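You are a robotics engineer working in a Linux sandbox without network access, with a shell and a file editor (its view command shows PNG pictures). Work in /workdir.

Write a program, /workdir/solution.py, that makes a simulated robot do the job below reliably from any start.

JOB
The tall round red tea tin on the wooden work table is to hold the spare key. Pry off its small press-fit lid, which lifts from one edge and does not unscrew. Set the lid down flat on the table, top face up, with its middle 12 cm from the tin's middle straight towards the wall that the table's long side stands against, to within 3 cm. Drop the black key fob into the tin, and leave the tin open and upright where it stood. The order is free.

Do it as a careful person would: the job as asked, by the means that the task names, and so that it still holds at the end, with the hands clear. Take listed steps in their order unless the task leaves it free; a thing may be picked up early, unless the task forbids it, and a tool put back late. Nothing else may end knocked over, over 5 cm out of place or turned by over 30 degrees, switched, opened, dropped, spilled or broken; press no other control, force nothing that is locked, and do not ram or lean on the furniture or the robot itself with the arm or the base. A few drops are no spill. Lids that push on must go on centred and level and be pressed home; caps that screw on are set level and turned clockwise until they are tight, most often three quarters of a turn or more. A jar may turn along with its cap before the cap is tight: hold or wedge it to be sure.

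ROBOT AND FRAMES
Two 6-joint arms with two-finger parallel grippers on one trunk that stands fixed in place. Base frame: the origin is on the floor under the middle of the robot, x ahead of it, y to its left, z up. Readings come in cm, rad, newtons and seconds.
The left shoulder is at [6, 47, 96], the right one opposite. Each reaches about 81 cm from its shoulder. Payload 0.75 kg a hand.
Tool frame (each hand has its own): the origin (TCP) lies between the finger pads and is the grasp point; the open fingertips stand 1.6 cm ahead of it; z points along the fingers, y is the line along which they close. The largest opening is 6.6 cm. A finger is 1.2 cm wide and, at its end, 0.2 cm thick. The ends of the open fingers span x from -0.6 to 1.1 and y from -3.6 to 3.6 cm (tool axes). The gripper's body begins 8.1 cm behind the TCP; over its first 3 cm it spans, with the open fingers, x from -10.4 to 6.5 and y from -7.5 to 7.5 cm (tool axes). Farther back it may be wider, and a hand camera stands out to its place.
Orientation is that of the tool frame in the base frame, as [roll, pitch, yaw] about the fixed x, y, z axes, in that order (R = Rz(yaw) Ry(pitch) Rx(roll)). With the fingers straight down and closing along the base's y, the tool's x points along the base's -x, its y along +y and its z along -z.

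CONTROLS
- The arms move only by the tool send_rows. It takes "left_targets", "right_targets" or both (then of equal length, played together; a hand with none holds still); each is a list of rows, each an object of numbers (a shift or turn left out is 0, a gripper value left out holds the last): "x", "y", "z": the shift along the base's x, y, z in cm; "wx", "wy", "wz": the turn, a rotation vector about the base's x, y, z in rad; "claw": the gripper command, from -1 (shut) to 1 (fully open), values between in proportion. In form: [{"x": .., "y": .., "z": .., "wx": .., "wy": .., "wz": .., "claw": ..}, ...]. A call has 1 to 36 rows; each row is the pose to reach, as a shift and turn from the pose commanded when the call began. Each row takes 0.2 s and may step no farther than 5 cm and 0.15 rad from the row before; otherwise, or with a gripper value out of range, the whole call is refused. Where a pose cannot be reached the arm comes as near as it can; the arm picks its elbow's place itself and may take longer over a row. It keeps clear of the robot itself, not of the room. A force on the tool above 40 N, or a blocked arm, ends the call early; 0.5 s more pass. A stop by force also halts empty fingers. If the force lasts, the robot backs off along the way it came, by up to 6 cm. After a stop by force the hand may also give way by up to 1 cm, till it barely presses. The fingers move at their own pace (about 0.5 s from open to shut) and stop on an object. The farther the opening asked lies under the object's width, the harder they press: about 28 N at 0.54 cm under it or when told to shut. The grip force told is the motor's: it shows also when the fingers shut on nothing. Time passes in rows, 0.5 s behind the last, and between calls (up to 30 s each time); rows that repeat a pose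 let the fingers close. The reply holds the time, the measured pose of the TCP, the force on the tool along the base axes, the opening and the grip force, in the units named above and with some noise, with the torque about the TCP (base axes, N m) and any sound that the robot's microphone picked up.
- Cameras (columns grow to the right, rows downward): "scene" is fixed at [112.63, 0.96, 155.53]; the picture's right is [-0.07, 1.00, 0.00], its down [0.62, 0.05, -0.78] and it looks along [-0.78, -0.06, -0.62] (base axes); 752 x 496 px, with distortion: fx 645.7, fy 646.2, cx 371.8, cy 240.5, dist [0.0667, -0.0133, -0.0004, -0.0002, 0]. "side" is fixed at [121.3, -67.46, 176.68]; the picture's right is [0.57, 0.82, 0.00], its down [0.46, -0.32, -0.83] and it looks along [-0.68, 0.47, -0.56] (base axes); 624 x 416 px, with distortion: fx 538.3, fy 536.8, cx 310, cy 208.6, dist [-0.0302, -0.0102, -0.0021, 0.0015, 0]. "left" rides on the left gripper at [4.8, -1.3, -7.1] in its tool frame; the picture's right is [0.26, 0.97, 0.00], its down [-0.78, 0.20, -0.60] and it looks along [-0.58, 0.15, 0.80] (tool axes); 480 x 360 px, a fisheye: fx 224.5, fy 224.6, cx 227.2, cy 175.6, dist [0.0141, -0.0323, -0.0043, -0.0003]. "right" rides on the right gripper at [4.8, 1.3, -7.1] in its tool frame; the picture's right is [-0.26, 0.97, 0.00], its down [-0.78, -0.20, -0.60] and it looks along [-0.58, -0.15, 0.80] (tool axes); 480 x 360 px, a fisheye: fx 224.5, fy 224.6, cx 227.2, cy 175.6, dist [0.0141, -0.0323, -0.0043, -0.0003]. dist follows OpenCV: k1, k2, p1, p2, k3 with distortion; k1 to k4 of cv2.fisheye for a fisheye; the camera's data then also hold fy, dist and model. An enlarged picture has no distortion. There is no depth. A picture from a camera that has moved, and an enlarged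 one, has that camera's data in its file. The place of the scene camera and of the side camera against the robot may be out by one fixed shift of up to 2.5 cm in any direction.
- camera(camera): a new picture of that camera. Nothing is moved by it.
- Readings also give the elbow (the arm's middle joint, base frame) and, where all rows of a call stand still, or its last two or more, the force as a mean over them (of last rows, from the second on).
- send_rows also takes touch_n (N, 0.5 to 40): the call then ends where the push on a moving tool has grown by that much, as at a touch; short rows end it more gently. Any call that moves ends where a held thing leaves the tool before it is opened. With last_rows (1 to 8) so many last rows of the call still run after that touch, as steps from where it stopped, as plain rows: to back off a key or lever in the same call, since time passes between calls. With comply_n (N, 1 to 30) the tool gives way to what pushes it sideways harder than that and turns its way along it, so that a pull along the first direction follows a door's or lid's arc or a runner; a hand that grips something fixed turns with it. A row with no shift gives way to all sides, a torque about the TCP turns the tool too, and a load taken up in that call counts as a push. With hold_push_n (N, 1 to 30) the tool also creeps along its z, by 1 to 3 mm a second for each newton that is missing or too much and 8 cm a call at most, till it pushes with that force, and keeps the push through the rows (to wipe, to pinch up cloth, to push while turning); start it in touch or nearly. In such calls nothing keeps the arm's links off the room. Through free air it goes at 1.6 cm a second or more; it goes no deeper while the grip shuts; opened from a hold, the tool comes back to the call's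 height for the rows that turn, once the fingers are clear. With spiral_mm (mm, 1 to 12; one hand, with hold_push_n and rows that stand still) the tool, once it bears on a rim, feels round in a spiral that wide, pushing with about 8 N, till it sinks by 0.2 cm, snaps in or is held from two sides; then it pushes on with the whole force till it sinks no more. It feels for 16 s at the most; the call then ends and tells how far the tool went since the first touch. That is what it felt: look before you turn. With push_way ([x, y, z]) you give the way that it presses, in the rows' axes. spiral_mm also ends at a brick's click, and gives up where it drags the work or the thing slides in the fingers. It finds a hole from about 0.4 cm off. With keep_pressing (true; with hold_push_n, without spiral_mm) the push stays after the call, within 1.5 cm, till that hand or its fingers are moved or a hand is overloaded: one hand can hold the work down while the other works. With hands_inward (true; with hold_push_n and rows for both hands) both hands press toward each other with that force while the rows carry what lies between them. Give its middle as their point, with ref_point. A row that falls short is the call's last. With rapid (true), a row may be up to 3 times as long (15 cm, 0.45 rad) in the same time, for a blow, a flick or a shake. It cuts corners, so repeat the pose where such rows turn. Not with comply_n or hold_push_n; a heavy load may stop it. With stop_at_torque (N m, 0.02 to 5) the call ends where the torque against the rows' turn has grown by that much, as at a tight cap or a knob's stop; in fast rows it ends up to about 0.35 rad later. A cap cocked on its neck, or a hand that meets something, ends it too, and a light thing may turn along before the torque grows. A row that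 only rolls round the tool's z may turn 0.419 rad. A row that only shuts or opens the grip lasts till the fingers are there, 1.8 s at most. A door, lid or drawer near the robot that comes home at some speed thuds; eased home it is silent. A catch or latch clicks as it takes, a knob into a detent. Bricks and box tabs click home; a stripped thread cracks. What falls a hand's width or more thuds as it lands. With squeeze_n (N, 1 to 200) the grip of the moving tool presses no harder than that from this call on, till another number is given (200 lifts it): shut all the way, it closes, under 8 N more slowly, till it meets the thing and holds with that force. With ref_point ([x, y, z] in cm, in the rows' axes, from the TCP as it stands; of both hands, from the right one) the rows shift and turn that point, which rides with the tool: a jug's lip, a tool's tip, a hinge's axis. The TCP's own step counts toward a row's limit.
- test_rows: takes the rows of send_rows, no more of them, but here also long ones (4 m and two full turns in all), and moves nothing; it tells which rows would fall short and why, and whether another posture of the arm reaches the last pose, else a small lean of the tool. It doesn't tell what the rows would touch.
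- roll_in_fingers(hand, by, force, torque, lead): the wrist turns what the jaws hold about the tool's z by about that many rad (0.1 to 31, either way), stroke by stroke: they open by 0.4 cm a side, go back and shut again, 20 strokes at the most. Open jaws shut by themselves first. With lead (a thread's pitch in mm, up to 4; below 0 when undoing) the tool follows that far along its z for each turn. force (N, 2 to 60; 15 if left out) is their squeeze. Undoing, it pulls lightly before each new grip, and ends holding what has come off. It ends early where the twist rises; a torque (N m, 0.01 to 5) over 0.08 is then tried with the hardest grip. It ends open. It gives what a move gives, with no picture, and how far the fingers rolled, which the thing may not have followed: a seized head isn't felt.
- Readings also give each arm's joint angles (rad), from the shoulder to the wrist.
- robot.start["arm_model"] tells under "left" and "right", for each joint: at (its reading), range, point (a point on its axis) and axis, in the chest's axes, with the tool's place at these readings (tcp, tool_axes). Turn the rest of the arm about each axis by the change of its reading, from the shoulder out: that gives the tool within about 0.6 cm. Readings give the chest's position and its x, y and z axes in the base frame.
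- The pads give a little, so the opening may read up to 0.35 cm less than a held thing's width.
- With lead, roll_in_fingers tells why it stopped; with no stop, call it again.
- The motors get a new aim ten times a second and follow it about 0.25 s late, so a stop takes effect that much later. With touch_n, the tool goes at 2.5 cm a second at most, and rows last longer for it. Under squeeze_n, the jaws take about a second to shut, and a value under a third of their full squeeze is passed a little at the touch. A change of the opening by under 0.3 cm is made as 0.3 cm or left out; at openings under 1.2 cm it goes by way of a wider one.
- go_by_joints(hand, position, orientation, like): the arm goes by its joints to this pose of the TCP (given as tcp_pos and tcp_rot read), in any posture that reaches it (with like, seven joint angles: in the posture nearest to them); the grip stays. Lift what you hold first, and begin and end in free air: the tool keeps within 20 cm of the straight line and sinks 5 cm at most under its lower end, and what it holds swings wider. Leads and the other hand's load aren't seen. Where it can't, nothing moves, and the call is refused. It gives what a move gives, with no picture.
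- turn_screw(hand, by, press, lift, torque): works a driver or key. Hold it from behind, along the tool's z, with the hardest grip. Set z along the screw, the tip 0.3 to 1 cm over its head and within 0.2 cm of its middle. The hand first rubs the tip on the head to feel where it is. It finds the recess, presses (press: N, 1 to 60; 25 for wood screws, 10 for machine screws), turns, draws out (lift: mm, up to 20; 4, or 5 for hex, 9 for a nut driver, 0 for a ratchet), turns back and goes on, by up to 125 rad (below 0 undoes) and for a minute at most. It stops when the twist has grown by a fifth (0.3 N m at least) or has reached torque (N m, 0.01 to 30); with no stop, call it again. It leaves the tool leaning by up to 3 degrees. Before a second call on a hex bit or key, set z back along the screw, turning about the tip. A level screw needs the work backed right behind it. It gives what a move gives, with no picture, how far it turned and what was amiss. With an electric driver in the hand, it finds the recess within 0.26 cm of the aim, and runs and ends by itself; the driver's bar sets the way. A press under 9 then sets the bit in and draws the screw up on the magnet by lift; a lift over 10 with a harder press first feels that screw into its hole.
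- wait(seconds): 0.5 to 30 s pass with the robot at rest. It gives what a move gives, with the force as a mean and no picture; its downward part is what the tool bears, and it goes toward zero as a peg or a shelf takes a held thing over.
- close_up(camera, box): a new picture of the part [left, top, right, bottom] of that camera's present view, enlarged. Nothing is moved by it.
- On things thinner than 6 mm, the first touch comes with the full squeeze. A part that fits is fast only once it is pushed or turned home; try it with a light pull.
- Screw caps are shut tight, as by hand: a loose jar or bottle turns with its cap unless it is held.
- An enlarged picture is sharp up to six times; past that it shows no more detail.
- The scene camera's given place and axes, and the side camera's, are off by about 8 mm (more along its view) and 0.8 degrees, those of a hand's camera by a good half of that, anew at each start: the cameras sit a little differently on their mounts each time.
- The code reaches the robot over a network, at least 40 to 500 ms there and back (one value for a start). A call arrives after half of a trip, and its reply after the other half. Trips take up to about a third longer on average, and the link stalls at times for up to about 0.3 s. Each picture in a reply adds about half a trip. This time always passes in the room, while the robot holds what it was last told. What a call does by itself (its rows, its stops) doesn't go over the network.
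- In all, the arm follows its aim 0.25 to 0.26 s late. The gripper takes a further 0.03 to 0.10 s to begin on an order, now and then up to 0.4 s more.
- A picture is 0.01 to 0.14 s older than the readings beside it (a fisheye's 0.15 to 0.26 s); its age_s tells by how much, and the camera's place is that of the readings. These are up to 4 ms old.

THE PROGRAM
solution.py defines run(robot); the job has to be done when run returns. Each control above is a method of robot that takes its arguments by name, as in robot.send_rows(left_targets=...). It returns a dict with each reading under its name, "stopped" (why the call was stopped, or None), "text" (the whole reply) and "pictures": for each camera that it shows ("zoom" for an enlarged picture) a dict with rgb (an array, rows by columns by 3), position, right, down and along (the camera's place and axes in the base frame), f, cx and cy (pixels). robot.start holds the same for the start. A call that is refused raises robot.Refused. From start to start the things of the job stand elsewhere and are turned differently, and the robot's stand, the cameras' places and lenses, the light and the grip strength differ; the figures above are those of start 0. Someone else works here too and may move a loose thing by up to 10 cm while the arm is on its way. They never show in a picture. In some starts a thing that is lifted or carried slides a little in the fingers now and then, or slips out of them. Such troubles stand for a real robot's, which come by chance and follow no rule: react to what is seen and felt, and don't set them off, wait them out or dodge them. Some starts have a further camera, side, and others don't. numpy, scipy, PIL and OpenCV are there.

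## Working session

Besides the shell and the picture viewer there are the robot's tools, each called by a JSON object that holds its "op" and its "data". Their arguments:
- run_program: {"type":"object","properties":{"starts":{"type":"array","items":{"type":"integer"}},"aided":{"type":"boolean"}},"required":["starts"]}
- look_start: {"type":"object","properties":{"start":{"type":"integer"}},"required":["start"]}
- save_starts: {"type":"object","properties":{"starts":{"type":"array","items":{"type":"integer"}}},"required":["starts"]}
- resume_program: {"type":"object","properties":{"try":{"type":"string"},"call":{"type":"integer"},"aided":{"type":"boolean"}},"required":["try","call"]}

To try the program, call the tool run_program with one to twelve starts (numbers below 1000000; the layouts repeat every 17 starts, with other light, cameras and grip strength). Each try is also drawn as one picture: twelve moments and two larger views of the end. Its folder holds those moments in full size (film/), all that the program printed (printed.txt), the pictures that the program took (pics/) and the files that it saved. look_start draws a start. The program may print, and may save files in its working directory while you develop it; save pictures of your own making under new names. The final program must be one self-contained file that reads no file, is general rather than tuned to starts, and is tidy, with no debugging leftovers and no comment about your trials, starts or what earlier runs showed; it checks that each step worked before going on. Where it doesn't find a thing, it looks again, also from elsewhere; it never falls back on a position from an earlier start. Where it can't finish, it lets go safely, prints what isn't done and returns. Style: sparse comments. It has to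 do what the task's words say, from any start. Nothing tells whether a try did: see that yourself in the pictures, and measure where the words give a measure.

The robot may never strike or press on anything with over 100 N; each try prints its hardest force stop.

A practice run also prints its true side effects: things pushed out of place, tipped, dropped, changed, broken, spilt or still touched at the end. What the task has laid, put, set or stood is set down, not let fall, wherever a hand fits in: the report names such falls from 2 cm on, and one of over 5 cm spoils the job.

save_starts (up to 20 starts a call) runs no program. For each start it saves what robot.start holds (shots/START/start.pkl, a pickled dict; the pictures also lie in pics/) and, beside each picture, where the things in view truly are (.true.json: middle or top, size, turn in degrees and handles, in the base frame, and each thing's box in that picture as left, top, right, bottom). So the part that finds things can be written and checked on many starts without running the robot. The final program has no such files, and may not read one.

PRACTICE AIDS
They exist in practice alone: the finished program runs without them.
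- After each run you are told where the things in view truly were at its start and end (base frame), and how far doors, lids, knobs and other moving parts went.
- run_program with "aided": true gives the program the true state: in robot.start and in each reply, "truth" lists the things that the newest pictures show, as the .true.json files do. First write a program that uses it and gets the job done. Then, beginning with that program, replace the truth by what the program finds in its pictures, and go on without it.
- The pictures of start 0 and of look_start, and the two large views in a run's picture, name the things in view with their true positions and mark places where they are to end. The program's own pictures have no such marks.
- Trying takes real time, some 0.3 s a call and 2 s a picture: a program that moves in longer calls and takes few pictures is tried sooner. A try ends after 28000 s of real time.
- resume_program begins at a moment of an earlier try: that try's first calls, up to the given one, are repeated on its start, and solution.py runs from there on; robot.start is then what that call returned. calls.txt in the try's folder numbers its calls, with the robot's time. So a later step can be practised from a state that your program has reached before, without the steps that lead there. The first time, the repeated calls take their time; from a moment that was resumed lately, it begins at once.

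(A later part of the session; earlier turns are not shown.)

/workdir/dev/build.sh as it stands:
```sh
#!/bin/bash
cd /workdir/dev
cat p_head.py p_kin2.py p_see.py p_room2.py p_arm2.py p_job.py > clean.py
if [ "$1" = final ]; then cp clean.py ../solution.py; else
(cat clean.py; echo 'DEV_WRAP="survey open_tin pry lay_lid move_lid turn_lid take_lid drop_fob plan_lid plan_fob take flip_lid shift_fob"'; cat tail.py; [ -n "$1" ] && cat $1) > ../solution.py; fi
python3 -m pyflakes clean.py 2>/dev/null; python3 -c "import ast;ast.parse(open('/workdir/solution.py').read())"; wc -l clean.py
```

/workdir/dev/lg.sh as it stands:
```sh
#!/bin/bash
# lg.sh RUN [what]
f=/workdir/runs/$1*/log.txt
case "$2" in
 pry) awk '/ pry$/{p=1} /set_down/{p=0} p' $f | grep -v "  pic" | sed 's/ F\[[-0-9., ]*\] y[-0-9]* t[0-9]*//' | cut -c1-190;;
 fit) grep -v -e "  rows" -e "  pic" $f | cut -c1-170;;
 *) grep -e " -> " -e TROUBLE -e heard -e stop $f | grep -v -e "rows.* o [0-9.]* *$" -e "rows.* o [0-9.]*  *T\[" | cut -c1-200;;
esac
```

{"op": "run_program", "data": {"starts": [56,40,27,29,51,44], "aided": true}}

```text
start 56: the program ran to its end; ended at 38 s after 49 calls; force stops 0; side effects: round caddy/cap is still touched; picture: runs/022_start56/film.png
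truly, at the start (base frame, cm): round red tea caddy middle [52.7, 9.2, 87.3], turned -180.0 degrees; round red tea caddy lid middle [52.7, 9.2, 95.9], turned -180.0 degrees; work table top [105.0, 35.5, 78.0], turned -180.0 degrees; key fob middle [48.5, -0.5, 78.7], turned 17.0 degrees; round caddy top [52.7, 9.2, 78.4], turned -180.0 degrees
truly, at the end (base frame, cm): round red tea caddy middle [52.7, 9.2, 87.3], turned -179.0 degrees; round red tea caddy lid middle [52.7, 9.3, 98.7], turned 179.0 degrees; work table top [105.0, 35.5, 78.0], turned -180.0 degrees; key fob middle [48.5, -0.5, 78.7], turned 17.0 degrees; round caddy top [52.7, 9.2, 78.4], turned -179.0 degrees; left work table drawer middle [70.7, 5.6, 66.2], slid to 0.0 (shut 0.0, open 33.0); bristles middle [65.6, 42.4, 81.0], turned to -0.9 degrees (shut -50.0, open 50.0); bristles middle [65.6, 42.4, 79.0], turned to 0.0 degrees (shut -50.0, open 50.0); small highlighter middle [86.4, -4.0, 78.6], turned -180.0 degrees
truly, parts that move: bristles turns from -50 (shut) to 50 (open) degrees: -0.9 at the start, -0.9 to -0.9 on the way, -0.9 at the end; bristles turns from -50 (shut) to 50 (open) degrees: 0 at the start, 0 to 0 on the way, 0 at the end; bristles turns from -50 (shut) to 50 (open) degrees: -0.9 at the start, -0.9 to -0.9 on the way, -0.9 at the end; bristles turns from -50 (shut) to 50 (open) degrees: 0 at the start, 0 to 0 on the way, 0 at the end; bristles turns from -50 (shut) to 50 (open) degrees: -0.9 at the start, -0.9 to -0.9 on the way, -0.9 at the end; left work table drawer slides from 0 (shut) to 330 (open) mm: 0 at the start, 0 to 0 on the way, 0 at the end
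stop here

start 40: the program ran to its end; ended at 30 s after 37 calls; force stops 0; side effects: round caddy/cap is still touched; picture: runs/022_start40/film.png
truly, at the start (base frame, cm): round red tea caddy middle [32.6, 23.3, 87.3], turned -180.0 degrees; round red tea caddy lid middle [32.6, 23.3, 95.9], turned -180.0 degrees; work table top [100.0, 35.5, 78.0], turned -180.0 degrees; key fob middle [28.4, 13.3, 78.7], turned 144.0 degrees; bristles middle [60.6, 42.4, 81.0], turned to -0.9 degrees (shut -50.0, open 50.0)
truly, at the end (base frame, cm): round red tea caddy middle [33.0, 23.1, 87.3], turned 179.0 degrees; round red tea caddy lid middle [32.9, 23.1, 98.7], turned -176.0 degrees; work table top [100.0, 35.5, 78.0], turned -180.0 degrees; key fob middle [28.4, 13.3, 78.7], turned 144.0 degrees; bristles middle [60.6, 42.4, 81.0], turned to -0.9 degrees (shut -50.0, open 50.0); bristles middle [60.6, 42.4, 79.0], turned to 0.0 degrees (shut -50.0, open 50.0); bristles middle [60.6, 48.1, 81.0], turned to -0.9 degrees (shut -50.0, open 50.0); bristles middle [60.6, 48.1, 79.0], turned to 0.0 degrees (shut -50.0, open 50.0)
truly, parts that move: bristles turns from -50 (shut) to 50 (open) degrees: -0.9 at the start, -0.9 to -0.9 on the way, -0.9 at the end; bristles turns from -50 (shut) to 50 (open) degrees: -0.9 at the start, -0.9 to -0.9 on the way, -0.9 at the end; bristles turns from -50 (shut) to 50 (open) degrees: -0.9 at the start, -0.9 to -0.9 on the way, -0.9 at the end; bristles turns from -50 (shut) to 50 (open) degrees: 0 at the start, 0 to 0 on the way, 0 at the end; bristles turns from -50 (shut) to 50 (open) degrees: 0 at the start, 0 to 0 on the way, 0 at the end; bristles turns from -50 (shut) to 50 (open) degrees: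 -0.9 at the start, -0.9 to -0.9 on the way, -0.9 at the end; bristles turns from -50 (shut) to 50 (open) degrees: 0 at the start, 0 to 0 on the way, 0 at the end; bristles turns from -50 (shut) to 50 (open) degrees: -0.9 at the start, -0.9 to -0.9 on the way, -0.9 at the end
stop here

start 27: the program ran to its end; ended at 49 s after 48 calls; force stops 0; side effects: round caddy/cap is still touched; round caddy/cap doesn't lie flat; picture: runs/022_start27/film.png
truly, at the start (base frame, cm): round red tea caddy middle [55.8, 2.6, 87.3], turned 135.0 degrees; round red tea caddy lid middle [55.8, 2.6, 95.9], turned 135.0 degrees; work table top [117.0, -24.4, 78.0], turned 135.0 degrees; key fob middle [43.0, -17.5, 78.7], turned -4.0 degrees
truly, at the end (base frame, cm): round red tea caddy middle [55.7, 2.5, 87.3], turned 134.0 degrees; round red tea caddy lid middle [56.1, 2.7, 99.1], turned 136.0 degrees; work table top [117.0, -24.4, 78.0], turned 135.0 degrees; key fob middle [43.0, -17.5, 78.7], turned -4.0 degrees; round caddy top [55.7, 2.5, 78.4], turned 134.0 degrees; small highlighter middle [73.0, -28.7, 78.6], turned 135.0 degrees; bristles middle [94.1, 8.3, 81.0], turned to -0.9 degrees (shut -50.0, open 50.0); bristles middle [94.1, 8.3, 79.0], turned to 0.0 degrees (shut -50.0, open 50.0); left work table drawer middle [71.7, -21.3, 66.2], slid to 0.0 (shut 0.0, open 33.0)
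truly, parts that move: bristles turns from -50 (shut) to 50 (open) degrees: -0.9 at the start, -0.9 to -0.9 on the way, -0.9 at the end; bristles turns from -50 (shut) to 50 (open) degrees: -0.9 at the start, -0.9 to -0.9 on the way, -0.9 at the end; bristles turns from -50 (shut) to 50 (open) degrees: 0 at the start, 0 to 0 on the way, 0 at the end; left work table drawer slides from 0 (shut) to 330 (open) mm: 0 at the start, 0 to 0 on the way, 0 at the end
stop here

start 29: the program ran to its end; ended at 41 s after 50 calls; force stops 0; side effects: round caddy/cap is still touched; round caddy/cap doesn't lie flat; picture: runs/022_start29/film.png
truly, at the start (base frame, cm): round red tea caddy middle [61.5, 17.0, 87.3], turned -180.0 degrees; round red tea caddy lid middle [61.5, 17.0, 95.9], turned -180.0 degrees; work table top [105.0, 40.5, 78.0], turned -180.0 degrees; key fob middle [46.6, -3.1, 78.7], turned -12.0 degrees; round caddy top [61.5, 17.0, 78.4], turned -180.0 degrees
truly, at the end (base frame, cm): round red tea caddy middle [61.8, 17.5, 87.3], turned -173.0 degrees; round red tea caddy lid middle [61.7, 16.8, 99.5], turned -173.0 degrees; work table top [105.0, 40.5, 78.0], turned -180.0 degrees; key fob middle [46.6, -3.1, 78.7], turned -12.0 degrees; round caddy top [61.8, 17.5, 78.4], turned -173.0 degrees; small highlighter middle [81.2, 1.0, 78.6], turned -180.0 degrees; left work table drawer middle [70.7, 10.6, 66.2], slid to 0.0 (shut 0.0, open 33.0); bristles middle [65.6, 47.4, 81.0], turned to -0.9 degrees (shut -50.0, open 50.0); bristles middle [65.6, 47.4, 79.0], turned to 0.0 degrees (shut -50.0, open 50.0); seed husk middle [93.0, 30.0, 78.3], turned 118.0 degrees; bristles middle [65.6, 53.1, 81.0], turned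 to -0.9 degrees (shut -50.0, open 50.0); bristles middle [65.6, 53.1, 79.0], turned to 0.0 degrees (shut -50.0, open 50.0)
truly, parts that move: bristles turns from -50 (shut) to 50 (open) degrees: -0.9 at the start, -0.9 to -0.9 on the way, -0.9 at the end; bristles turns from -50 (shut) to 50 (open) degrees: 0 at the start, 0 to 0 on the way, 0 at the end; bristles turns from -50 (shut) to 50 (open) degrees: -0.9 at the start, -0.9 to -0.9 on the way, -0.9 at the end; bristles turns from -50 (shut) to 50 (open) degrees: 0 at the start, 0 to 0 on the way, 0 at the end; bristles turns from -50 (shut) to 50 (open) degrees: -0.9 at the start, -0.9 to -0.9 on the way, -0.9 at the end; left work table drawer slides from 0 (shut) to 330 (open) mm: 0 at the start, 0 to 0 on the way, 0 at the end
stop here

start 51: the program ran to its end; ended at 34 s after 36 calls; force stops 0; side effects: round caddy/cap is still touched; picture: runs/022_start51/film.png
truly, at the start (base frame, cm): round red tea caddy middle [55.7, 17.8, 87.3], turned -180.0 degrees; round red tea caddy lid middle [55.7, 17.8, 95.9], turned -180.0 degrees; work table top [105.0, 40.5, 78.0], turned -180.0 degrees; key fob middle [47.1, 1.0, 78.7], turned -63.0 degrees; round caddy top [55.7, 17.8, 78.4], turned -180.0 degrees
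truly, at the end (base frame, cm): round red tea caddy middle [55.9, 17.7, 87.3], turned -180.0 degrees; round red tea caddy lid middle [56.1, 18.1, 99.2], turned 179.0 degrees; work table top [105.0, 40.5, 78.0], turned -180.0 degrees; key fob middle [47.1, 1.0, 78.7], turned -63.0 degrees; round caddy top [55.9, 17.7, 78.4], turned -180.0 degrees; bristles middle [65.6, 47.4, 81.0], turned to -0.9 degrees (shut -50.0, open 50.0); bristles middle [65.6, 47.4, 79.0], turned to 0.0 degrees (shut -50.0, open 50.0); left work table drawer middle [70.7, 10.6, 66.2], slid to 0.0 (shut 0.0, open 33.0); small highlighter middle [86.0, 1.0, 78.6], turned -180.0 degrees; bristles middle [65.6, 53.1, 81.0], turned to -0.9 degrees (shut -50.0, open 50.0)
truly, parts that move: bristles turns from -50 (shut) to 50 (open) degrees: -0.9 at the start, -0.9 to -0.9 on the way, -0.9 at the end; bristles turns from -50 (shut) to 50 (open) degrees: 0 at the start, 0 to 0 on the way, 0 at the end; bristles turns from -50 (shut) to 50 (open) degrees: -0.9 at the start, -0.9 to -0.9 on the way, -0.9 at the end; bristles turns from -50 (shut) to 50 (open) degrees: -0.9 at the start, -0.9 to -0.9 on the way, -0.9 at the end; left work table drawer slides from 0 (shut) to 330 (open) mm: 0 at the start, 0 to 0 on the way, 0 at the end
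stop here

start 44: the program ran to its end; ended at 55 s after 49 calls; force stops 0; side effects: round caddy/cap is still touched; picture: runs/022_start44/film.png
truly, at the start (base frame, cm): round red tea caddy middle [55.8, 2.6, 87.3], turned 135.0 degrees; round red tea caddy lid middle [55.8, 2.6, 95.9], turned 135.0 degrees; work table top [117.0, -24.4, 78.0], turned 135.0 degrees; key fob middle [43.0, -17.5, 78.7], turned -4.0 degrees
truly, at the end (base frame, cm): round red tea caddy middle [55.5, 2.3, 87.3], turned 135.0 degrees; round red tea caddy lid middle [55.9, 2.7, 99.3], turned 136.0 degrees; work table top [117.0, -24.4, 78.0], turned 135.0 degrees; key fob middle [43.0, -17.5, 78.7], turned -4.0 degrees; round caddy top [55.5, 2.3, 78.4], turned 135.0 degrees; small highlighter middle [73.0, -28.7, 78.6], turned 135.0 degrees; bristles middle [94.1, 8.3, 81.0], turned to -0.9 degrees (shut -50.0, open 50.0); bristles middle [94.1, 8.3, 79.0], turned to 0.0 degrees (shut -50.0, open 50.0); left work table drawer middle [71.7, -21.3, 66.2], slid to 0.0 (shut 0.0, open 33.0)
truly, parts that move: bristles turns from -50 (shut) to 50 (open) degrees: -0.9 at the start, -0.9 to -0.9 on the way, -0.9 at the end; bristles turns from -50 (shut) to 50 (open) degrees: 0 at the start, 0 to 0 on the way, 0 at the end; left work table drawer slides from 0 (shut) to 330 (open) mm: 0 at the start, 0 to 0 on the way, 0 at the end
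stop here
```

```bash
cd /workdir/dev; for s in 56 40 27 29 51 44; do echo == $s; ./lg.sh 022_start$s pry | grep -A5 "heard: pop" | grep -v fit | cut -c1-175 | head -12; done
```

```text
== 56
  43   32.5   rows l 2 [0.26 0.26 0.  ]  -> [52.27  8.82 96.44] [2.98 0.56 1.78] F [10. -6. 23.] o 5.28  heard: pop T[52.6, 9.1, 87.3] y-179 t1 L[52.5, 9.0, 96.0] y-178 t3
  44   34.1   rows l 4 [-0.03 -0.35  2.25]  -> [52.33  9.14 96.65] [2.98 0.51 1.75] F [-11.   6.   3.] o 5.25  T[52.6, 9.3, 87.3] y-179 t1 L[52.5, 9.3, 96.1] y180 t3
  45   35.5   rows l 4 [-0.03 -0.35  2.25]  -> [52.28  9.15 98.07] [3.08 0.5  1.79] F [-20.  12.  -5.] o 5.25  T[52.6, 9.3, 87.4] y-179 t1 L[52.4, 9.3, 97.6] y179 t3
  46   36.6   rows l 3 [ 0.19 -0.08  1.51]  -> [52.57  8.99 99.32] [3.07 0.5  1.8 ] F [-19.  12.  -7.] o 5.25  T[52.7, 9.2, 87.3] y-179 t0 L[52.7, 9.2, 98.8] y179 t3
  47   37.4   rows l 1 [ 0.12  0.03 -1.61]  -> [52.61  9.   98.42] [3.14 0.47 1.83] F [-21.  13.  -4.] o 5.25  
  48   38.3   rows l 1 [-0.11  0.11  2.59]  -> [52.67  9.06 99.11] [3.14 0.47 1.83] F [-8.  4. -7.] o 5.25  
== 40
  32   25.2   rows l 2 [0.09 0.03 0.  ]  -> [33.01 23.36 97.46] [3.04 0.59 1.03] F [ 9.  2. 30.] o 5.25  heard: pop T[32.9, 23.2, 87.4] y-179 t1 L[32.6, 23.2, 96.0] y-174 t4
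  33   26.4   rows l 3 [ 0.17 -0.23  1.5 ]  -> [32.95 23.45 97.49] [3.05 0.58 1.01] F [-12.   5.   0.] o 5.22  T[32.8, 23.2, 87.4] y179 t1 L[32.6, 23.3, 96.0] y-176 t3
  34   27.6   rows l 3 [ 0.17 -0.23  1.5 ]  -> [33.04 23.36 98.58] [3.11 0.58 1.04] F [-14.   6.  -4.] o 5.22  T[32.9, 23.1, 87.3] y179 t1 L[32.7, 23.2, 97.1] y-176 t1
  35   28.8   rows l 3 [-0.    0.11  0.94]  -> [33.04 23.4  99.04] [3.13 0.57 1.05] F [-6.  4. -7.] o 5.22  T[32.9, 23.2, 87.3] y179 t1 L[32.7, 23.2, 97.5] y-176 t2
  36   29.8   rows l 2 [ 0.28 -0.11  0.55]  -> [ 33.26  23.25 100.17] [-3.11  0.58  1.06] F [-14.   5.  -5.] o 5.22  
== 27
  43   42.2   rows l 2 [-0.34 -0.43 -0.5 ]  -> [56.31  3.64 97.16] [-2.83  0.93  2.57] F [ 1.  5. 28.] o 5.3  heard: pop T[55.7, 2.6, 87.3] y133 t0 L[55.8, 2.6, 96.0] y132 t4
  44   44.0   rows l 6 [0.98 0.17 3.25]  -> [56.18  3.53 97.28] [-2.83  0.86  2.59] F [-12.  12.  11.] o 5.28  T[55.7, 2.6, 87.3] y133 t0 L[55.8, 2.6, 96.1] y134 t6
  45   46.1   rows l 7 [0.98 0.17 3.25]  -> [56.24  3.35 97.39] [-3.02  0.81  2.45] F [-17.  14.   0.] o 5.26  T[55.8, 2.6, 87.4] y133 t1 L[56.0, 2.6, 96.2] y136 t5
  46   47.3   rows l 3 [-0.06  0.05  3.25]  -> [56.27  3.39 97.75] [-3.03  0.81  2.44] F [-1.  1. -9.] o 5.25  T[55.8, 2.6, 87.4] y134 t1 L[56.0, 2.6, 96.6] y135 t5
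  47   48.5   rows l 3 [-0.33 -0.06  2.51]  -> [ 56.22   3.42 100.18] [-3.1   0.81  2.39] F [-0.  0. -8.] o 5.25  
== 29
  44   34.2   rows l 2 [-0.11 -0.36  0.  ]  -> [61.57 17.49 95.85] [-3.06  0.86  2.4 ] F [-13.   8.  18.] o 5.21  heard: pop T[61.9, 17.5, 87.3] y-174 t0 L[62.0, 17.5, 96.0] y
  45   36.0   rows l 6 [0.46 0.12 3.5 ]  -> [61.4  17.62 95.97] [-3.02  0.81  2.45] F [-14.   7.   3.] o 5.2  T[61.8, 17.5, 87.3] y-173 t0 L[61.8, 17.6, 96.1] y-172 t5
  46   37.9   rows l 6 [0.46 0.12 3.5 ]  -> [61.5  17.54 96.59] [-3.12  0.76  2.37] F [-8.  4. -6.] o 5.2  T[61.8, 17.5, 87.3] y-173 t0 L[61.8, 17.4, 96.8] y-172 t6
  47   39.0   rows l 3 [ 0.28 -0.03  1.61]  -> [61.82 17.41 97.77] [-3.13  0.76  2.37] F [-5.  3. -7.] o 5.2  T[61.8, 17.5, 87.3] y-173 t0 L[62.1, 17.2, 98.0] y-172 t6
  48   40.0   rows l 2 [-0.64 -0.67  1.5 ]  -> [61.2  16.66 98.64] [3.14 0.75 2.34] F [ -2.   2. -10.] o 5.2  
  49   40.7   rows l 1 [0.37 0.73 0.63]  -> [61.44 17.03 99.27] [3.13 0.74 2.34] F [ -2.  -0. -10.] o 5.2  
== 51
  31   27.8   rows l 2 [0.06 0.18 0.  ]  -> [56.15 18.   96.75] [3.13 0.59 2.11] F [ 6. -4. 22.] o 5.34  heard: pop T[55.9, 17.7, 87.3] y-180 t0 L[55.9, 17.7, 95.9] y-179 t1
  32   29.3   rows l 4 [ 0.02 -0.53  1.75]  -> [56.07 17.99 96.82] [3.13 0.56 2.1 ] F [-15.   5.   4.] o 5.32  T[55.9, 17.7, 87.3] y-180 t0 L[55.9, 17.7, 96.0] y180 t2
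  33   30.8   rows l 4 [ 0.02 -0.53  1.75]  -> [56.13 18.   97.13] [-3.09  0.52  2.12] F [-19.   8.   0.] o 5.32  T[55.9, 17.7, 87.3] y-180 t0 L[55.9, 17.8, 96.3] y179 t3
  34   32.1   rows l 3 [-0.13  0.14  2.68]  -> [56.15 18.1  97.8 ] [-3.08  0.51  2.13] F [ 0.  1. -8.] o 5.32  T[55.9, 17.8, 87.3] y-180 t0 L[55.9, 17.9, 97.0] y179 t3
  35   33.2   rows l 2 [0.15 0.19 2.41]  -> [ 56.36  18.31 100.06] [-3.06  0.52  2.14] F [-2.  1. -9.] o 5.32  
== 44
  43   46.7   rows l 2 [-0.36 -0.27  0.  ]  -> [56.15  3.58 97.5 ] [-2.81  0.94  2.34] F [-10.  11.  26.] o 5.43  heard: pop T[55.5, 2.4, 87.3] y133 t0 L[55.6, 2.5, 96.1] y133
  44   48.8   rows l 7 [1.06 0.28 3.5 ]  -> [56.03  3.45 97.63] [-2.8   0.89  2.35] F [-13.  12.  12.] o 5.42  T[55.5, 2.4, 87.3] y134 t0 L[55.6, 2.4, 96.2] y134 t6
  45   51.1   rows l 8 [1.06 0.28 3.5 ]  -> [55.9   3.11 97.3 ] [-3.01  0.83  2.19] F [-5.  5.  2.] o 5.36  T[55.5, 2.3, 87.3] y135 t1 L[55.6, 2.2, 96.0] y136 t1
  46   52.4   rows l 3 [-0.16  0.06  3.18]  -> [55.88  3.16 97.87] [-3.01  0.82  2.19] F [-2. -0. -9.] o 5.36  T[55.5, 2.3, 87.3] y135 t0 L[55.6, 2.3, 96.6] y136 t1
  47   53.8   rows l 3 [0.11 0.38 2.66]  -> [ 56.42   3.7  100.48] [-3.11  0.83  2.11] F [ 4. -2. -7.] o 5.36  
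  48   54.7   rows l 1 [-0.46 -0.1  -0.49]  -> [ 56.01   3.57 100.53] [-3.12  0.83  2.12] F [ 24. -15.   2.] o 5.36  
```

```bash
cd /workdir/dev; ./build.sh
```

```text
1078 clean.py
```

{"op": "run_program", "data": {"starts": [46,44,60,61,62,63,64,65], "aided": true}}

```text
start 46: the program ran to its end; ended at 193 s after 135 calls; force stops 0; side effects: none; picture: runs/023_start46/film.png
truly, at the start (base frame, cm): round red tea caddy middle [61.5, 17.0, 87.3], turned -180.0 degrees; round red tea caddy lid middle [61.5, 17.0, 95.9], turned -180.0 degrees; work table top [105.0, 40.5, 78.0], turned -180.0 degrees; key fob middle [46.6, -3.1, 78.7], turned -12.0 degrees; round caddy top [61.5, 17.0, 78.4], turned -180.0 degrees
truly, at the end (base frame, cm): round red tea caddy middle [61.7, 17.3, 87.3], turned -174.0 degrees; round red tea caddy lid middle [62.2, 29.5, 79.1], turned 157.0 degrees; work table top [105.0, 40.5, 78.0], turned -180.0 degrees; round caddy top [61.7, 17.3, 78.4], turned -174.0 degrees
truly, parts that move: bristles turns from -50 (shut) to 50 (open) degrees: -0.9 at the start, -0.9 to -0.9 on the way, -0.9 at the end; bristles turns from -50 (shut) to 50 (open) degrees: 0 at the start, 0 to 0 on the way, 0 at the end; bristles turns from -50 (shut) to 50 (open) degrees: -0.9 at the start, -0.9 to -0.9 on the way, -0.9 at the end; bristles turns from -50 (shut) to 50 (open) degrees: 0 at the start, 0 to 0 on the way, 0 at the end; bristles turns from -50 (shut) to 50 (open) degrees: -0.9 at the start, -0.9 to -0.9 on the way, -0.9 at the end; bristles turns from -50 (shut) to 50 (open) degrees: 0 at the start, 0 to 0 on the way, 0 at the end; left work table drawer slides from 0 (shut) to 330 (open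) mm: 0 at the start, 0 to 0 on the way, 0 at the end; bristles turns from -50 (shut) to 50 (open) degrees: -0.9 at the start, -0.9 to -0.9 on the way, -0.9 at the end
Done.

start 44: the program ran to its end; ended at 134 s after 107 calls; force stops 0; side effects: none; picture: runs/023_start44/film.png
truly, at the start (base frame, cm): round red tea caddy middle [55.8, 2.6, 87.3], turned 135.0 degrees; round red tea caddy lid middle [55.8, 2.6, 95.9], turned 135.0 degrees; work table top [117.0, -24.4, 78.0], turned 135.0 degrees; key fob middle [43.0, -17.5, 78.7], turned -4.0 degrees
truly, at the end (base frame, cm): round red tea caddy middle [56.0, 2.4, 87.3], turned 135.0 degrees; round red tea caddy lid middle [64.6, 10.5, 79.1], turned 134.0 degrees; work table top [117.0, -24.4, 78.0], turned 135.0 degrees; key fob middle [54.9, 2.2, 82.8], turned 6.0 degrees; round caddy top [56.0, 2.4, 78.4], turned 135.0 degrees
truly, parts that move: bristles turns from -50 (shut) to 50 (open) degrees: -0.9 at the start, -0.9 to -0.9 on the way, -0.9 at the end; bristles turns from -50 (shut) to 50 (open) degrees: 0 at the start, 0 to 0 on the way, 0 at the end; left work table drawer slides from 0 (shut) to 330 (open) mm: 0 at the start, 0 to 0 on the way, 0 at the end; bristles turns from -50 (shut) to 50 (open) degrees: -0.9 at the start, -0.9 to -0.9 on the way, -0.9 at the end; bristles turns from -50 (shut) to 50 (open) degrees: 0 at the start, 0 to 0 on the way, 0 at the end; bristles turns from -50 (shut) to 50 (open) degrees: -0.9 at the start, -0.9 to -0.9 on the way, -0.9 at the end; bristles turns from -50 (shut) to 50 (open) degrees: -0.9 at the start, -0.9 to -0.9 on the way, -0.9 at the end; bristles turns from -50 (shut) to 50 (open) degrees: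 0 at the start, 0 to 0 on the way, 0 at the end
Done.

start 60: the program ran to its end; ended at 128 s after 122 calls; force stops 0; side effects: none; picture: runs/023_start60/film.png
truly, at the start (base frame, cm): round red tea caddy middle [41.5, 13.7, 87.3], turned -180.0 degrees; round red tea caddy lid middle [41.5, 13.7, 95.9], turned -180.0 degrees; work table top [100.0, 40.5, 78.0], turned -180.0 degrees; key fob middle [28.6, -0.6, 78.7], turned 8.0 degrees; round caddy top [41.5, 13.7, 78.4], turned -180.0 degrees; bristles middle [60.6, 47.4, 81.0], turned to -0.9 degrees (shut -50.0, open 50.0)
truly, at the end (base frame, cm): round red tea caddy middle [41.6, 13.5, 87.3], turned -180.0 degrees; round red tea caddy lid middle [42.2, 25.4, 79.1], turned 170.0 degrees; work table top [100.0, 40.5, 78.0], turned -180.0 degrees; key fob middle [40.2, 13.4, 82.6], turned 8.0 degrees; round caddy top [41.6, 13.5, 78.4], turned -180.0 degrees
truly, parts that move: bristles turns from -50 (shut) to 50 (open) degrees: -0.9 at the start, -0.9 to -0.9 on the way, -0.9 at the end; bristles turns from -50 (shut) to 50 (open) degrees: -0.9 at the start, -0.9 to -0.9 on the way, -0.9 at the end; bristles turns from -50 (shut) to 50 (open) degrees: 0 at the start, 0 to 0 on the way, 0 at the end; bristles turns from -50 (shut) to 50 (open) degrees: -0.9 at the start, -0.9 to -0.9 on the way, -0.9 at the end; bristles turns from -50 (shut) to 50 (open) degrees: 0 at the start, 0 to 0 on the way, 0 at the end; bristles turns from -50 (shut) to 50 (open) degrees: -0.9 at the start, -0.9 to -0.9 on the way, -0.9 at the end; left work table drawer slides from 0 (shut) to 330 (open) mm: 0 at the start, 0 to 0 on the way, 0 at the end; bristles turns from -50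 (shut) to 50 (open) degrees: 0 at the start, 0 to 0 on the way, 0 at the end
Done.

start 61: the program ran to its end; ended at 402 s after 294 calls; force stops 0; side effects: none; picture: runs/023_start61/film.png
truly, at the start (base frame, cm): round red tea caddy middle [55.8, 2.6, 87.3], turned 135.0 degrees; round red tea caddy lid middle [55.8, 2.6, 95.9], turned 135.0 degrees; work table top [117.0, -24.4, 78.0], turned 135.0 degrees; key fob middle [43.0, -17.5, 78.7], turned -4.0 degrees
truly, at the end (base frame, cm): round red tea caddy middle [56.0, 2.5, 87.3], turned 135.0 degrees; round red tea caddy lid middle [63.9, 10.8, 79.1], turned 140.0 degrees; work table top [117.0, -24.4, 78.0], turned 135.0 degrees; key fob middle [55.9, 2.8, 81.2], turned 111.0 degrees; round caddy top [56.0, 2.5, 78.4], turned 135.0 degrees
truly, parts that move: bristles turns from -50 (shut) to 50 (open) degrees: -0.9 at the start, -0.9 to -0.9 on the way, -0.9 at the end; bristles turns from -50 (shut) to 50 (open) degrees: 0 at the start, 0 to 0 on the way, 0 at the end; left work table drawer slides from 0 (shut) to 330 (open) mm: 0 at the start, 0 to 0 on the way, 0 at the end; bristles turns from -50 (shut) to 50 (open) degrees: -0.9 at the start, -0.9 to -0.9 on the way, -0.9 at the end; bristles turns from -50 (shut) to 50 (open) degrees: 0 at the start, 0 to 0 on the way, 0 at the end; bristles turns from -50 (shut) to 50 (open) degrees: -0.9 at the start, -0.9 to -0.9 on the way, -0.9 at the end; bristles turns from -50 (shut) to 50 (open) degrees: 0 at the start, 0 to 0 on the way, 0 at the end; bristles turns from -50 (shut) to 50 (open) degrees: -0.9 at the start, -0.9 to -0.9 on the way, -0.9 at the end
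Trying again: the fob does not go into the tin's mouth
Done.

start 62: the program ran to its end; ended at 156 s after 123 calls; force stops 0; side effects: none; picture: runs/023_start62/film.png
truly, at the start (base frame, cm): round red tea caddy middle [43.6, 20.7, 87.3], turned -180.0 degrees; round red tea caddy lid middle [43.6, 20.7, 95.9], turned -180.0 degrees; work table top [105.0, 35.5, 78.0], turned -180.0 degrees; key fob middle [49.9, 4.3, 78.7], turned 106.0 degrees; round caddy top [43.6, 20.7, 78.4], turned -180.0 degrees
truly, at the end (base frame, cm): round red tea caddy middle [43.4, 20.5, 87.3], turned 177.0 degrees; round red tea caddy lid middle [42.8, 32.5, 79.1], turned 157.0 degrees; work table top [105.0, 35.5, 78.0], turned -180.0 degrees; key fob middle [42.9, 18.4, 83.1], turned -54.0 degrees; round caddy top [43.4, 20.5, 78.4], turned 177.0 degrees
truly, parts that move: bristles turns from -50 (shut) to 50 (open) degrees: -0.9 at the start, -0.9 to -0.9 on the way, -0.9 at the end; bristles turns from -50 (shut) to 50 (open) degrees: -0.9 at the start, -0.9 to -0.9 on the way, -0.9 at the end; bristles turns from -50 (shut) to 50 (open) degrees: 0 at the start, 0 to 0 on the way, 0 at the end; bristles turns from -50 (shut) to 50 (open) degrees: 0 at the start, 0 to 0 on the way, 0 at the end; bristles turns from -50 (shut) to 50 (open) degrees: -0.9 at the start, -0.9 to -0.9 on the way, -0.9 at the end; bristles turns from -50 (shut) to 50 (open) degrees: 0 at the start, 0 to 0 on the way, 0 at the end; left work table drawer slides from 0 (shut) to 330 (open) mm: 0 at the start, 0 to 0 on the way, 0 at the end; bristles turns from -50 (shut) to 50 (open) degrees: -0.9 at the start, -0.9 to -0.9 on the way, -0.9 at the end
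Done.

start 63: the program ran to its end; ended at 145 s after 117 calls; force stops 0; side effects: none; picture: runs/023_start63/film.png
truly, at the start (base frame, cm): round red tea caddy middle [61.5, 17.0, 87.3], turned -180.0 degrees; round red tea caddy lid middle [61.5, 17.0, 95.9], turned -180.0 degrees; work table top [105.0, 40.5, 78.0], turned -180.0 degrees; key fob middle [46.6, -3.1, 78.7], turned -12.0 degrees; round caddy top [61.5, 17.0, 78.4], turned -180.0 degrees
truly, at the end (base frame, cm): round red tea caddy middle [61.6, 17.1, 87.3], turned -177.0 degrees; round red tea caddy lid middle [62.2, 29.5, 79.1], turned 156.0 degrees; work table top [105.0, 40.5, 78.0], turned -180.0 degrees; key fob middle [61.1, 16.0, 82.8], turned 82.0 degrees; round caddy top [61.6, 17.1, 78.4], turned -177.0 degrees
truly, parts that move: bristles turns from -50 (shut) to 50 (open) degrees: -0.9 at the start, -0.9 to -0.9 on the way, -0.9 at the end; bristles turns from -50 (shut) to 50 (open) degrees: 0 at the start, 0 to 0 on the way, 0 at the end; bristles turns from -50 (shut) to 50 (open) degrees: -0.9 at the start, -0.9 to -0.9 on the way, -0.9 at the end; bristles turns from -50 (shut) to 50 (open) degrees: 0 at the start, 0 to 0 on the way, 0 at the end; bristles turns from -50 (shut) to 50 (open) degrees: -0.9 at the start, -0.9 to -0.9 on the way, -0.9 at the end; bristles turns from -50 (shut) to 50 (open) degrees: 0 at the start, 0 to 0 on the way, 0 at the end; bristles turns from -50 (shut) to 50 (open) degrees: -0.9 at the start, -0.9 to -0.9 on the way, -0.9 at the end; left work table drawer slides from 0 (shut) to 330 (open) mm: 0 at the start, 0 to 0 on the way, 0 at the end
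Done.

start 64: the program ran to its end; ended at 142 s after 121 calls; force stops 0; side effects: none; picture: runs/023_start64/film.png
truly, at the start (base frame, cm): round red tea caddy middle [38.0, 12.3, 87.3], turned -180.0 degrees; round red tea caddy lid middle [38.0, 12.3, 95.9], turned -180.0 degrees; work table top [100.0, 35.5, 78.0], turned -180.0 degrees; key fob middle [34.6, 1.1, 78.7], turned -152.0 degrees; round caddy top [38.0, 12.3, 78.4], turned -180.0 degrees
truly, at the end (base frame, cm): round red tea caddy middle [38.1, 12.1, 87.3], turned 179.0 degrees; round red tea caddy lid middle [37.8, 24.1, 79.1], turned 168.0 degrees; work table top [100.0, 35.5, 78.0], turned -180.0 degrees; key fob middle [39.7, 12.6, 83.1], turned 7.0 degrees; round caddy top [38.1, 12.1, 78.4], turned 179.0 degrees
truly, parts that move: bristles turns from -50 (shut) to 50 (open) degrees: -0.9 at the start, -0.9 to -0.9 on the way, -0.9 at the end; bristles turns from -50 (shut) to 50 (open) degrees: 0 at the start, 0 to 0 on the way, 0 at the end; bristles turns from -50 (shut) to 50 (open) degrees: -0.9 at the start, -0.9 to -0.9 on the way, -0.9 at the end; bristles turns from -50 (shut) to 50 (open) degrees: 0 at the start, 0 to 0 on the way, 0 at the end; bristles turns from -50 (shut) to 50 (open) degrees: -0.9 at the start, -0.9 to -0.9 on the way, -0.9 at the end; bristles turns from -50 (shut) to 50 (open) degrees: 0 at the start, 0 to 0 on the way, 0 at the end; left work table drawer slides from 0 (shut) to 330 (open) mm: 0 at the start, 0 to 0 on the way, 0 at the end; bristles turns from -50 (shut) to 50 (open) degrees: -0.9 at the start, -0.9 to -0.9 on the way, -0.9 at the end
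Done.

start 65: the program ran to its end; ended at 124 s after 118 calls; force stops 0; side effects: none; picture: runs/023_start65/film.png
truly, at the start (base frame, cm): round red tea caddy middle [42.2, 25.6, 87.3], turned -180.0 degrees; round red tea caddy lid middle [42.2, 25.6, 95.9], turned -180.0 degrees; work table top [100.0, 40.5, 78.0], turned -180.0 degrees; key fob middle [34.3, 12.0, 78.7], turned 155.0 degrees; round caddy top [42.2, 25.6, 78.4], turned -180.0 degrees
truly, at the end (base frame, cm): round red tea caddy middle [42.1, 25.5, 87.3], turned 178.0 degrees; round red tea caddy lid middle [41.5, 37.4, 79.1], turned 171.0 degrees; work table top [100.0, 40.5, 78.0], turned -180.0 degrees; key fob middle [42.2, 25.8, 81.2], turned 54.0 degrees; round caddy top [42.1, 25.5, 78.4], turned 178.0 degrees
truly, parts that move: bristles turns from -50 (shut) to 50 (open) degrees: -0.9 at the start, -0.9 to -0.9 on the way, -0.9 at the end; bristles turns from -50 (shut) to 50 (open) degrees: 0 at the start, 0 to 0 on the way, 0 at the end; bristles turns from -50 (shut) to 50 (open) degrees: -0.9 at the start, -0.9 to -0.9 on the way, -0.9 at the end; bristles turns from -50 (shut) to 50 (open) degrees: 0 at the start, 0 to 0 on the way, 0 at the end; bristles turns from -50 (shut) to 50 (open) degrees: -0.9 at the start, -0.9 to -0.9 on the way, -0.9 at the end; bristles turns from -50 (shut) to 50 (open) degrees: 0 at the start, 0 to 0 on the way, 0 at the end; bristles turns from -50 (shut) to 50 (open) degrees: -0.9 at the start, -0.9 to -0.9 on the way, -0.9 at the end; left work table drawer slides from 0 (shut) to 330 (open) mm: 0 at the start, 0 to 0 on the way, 0 at the end
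Done.
```

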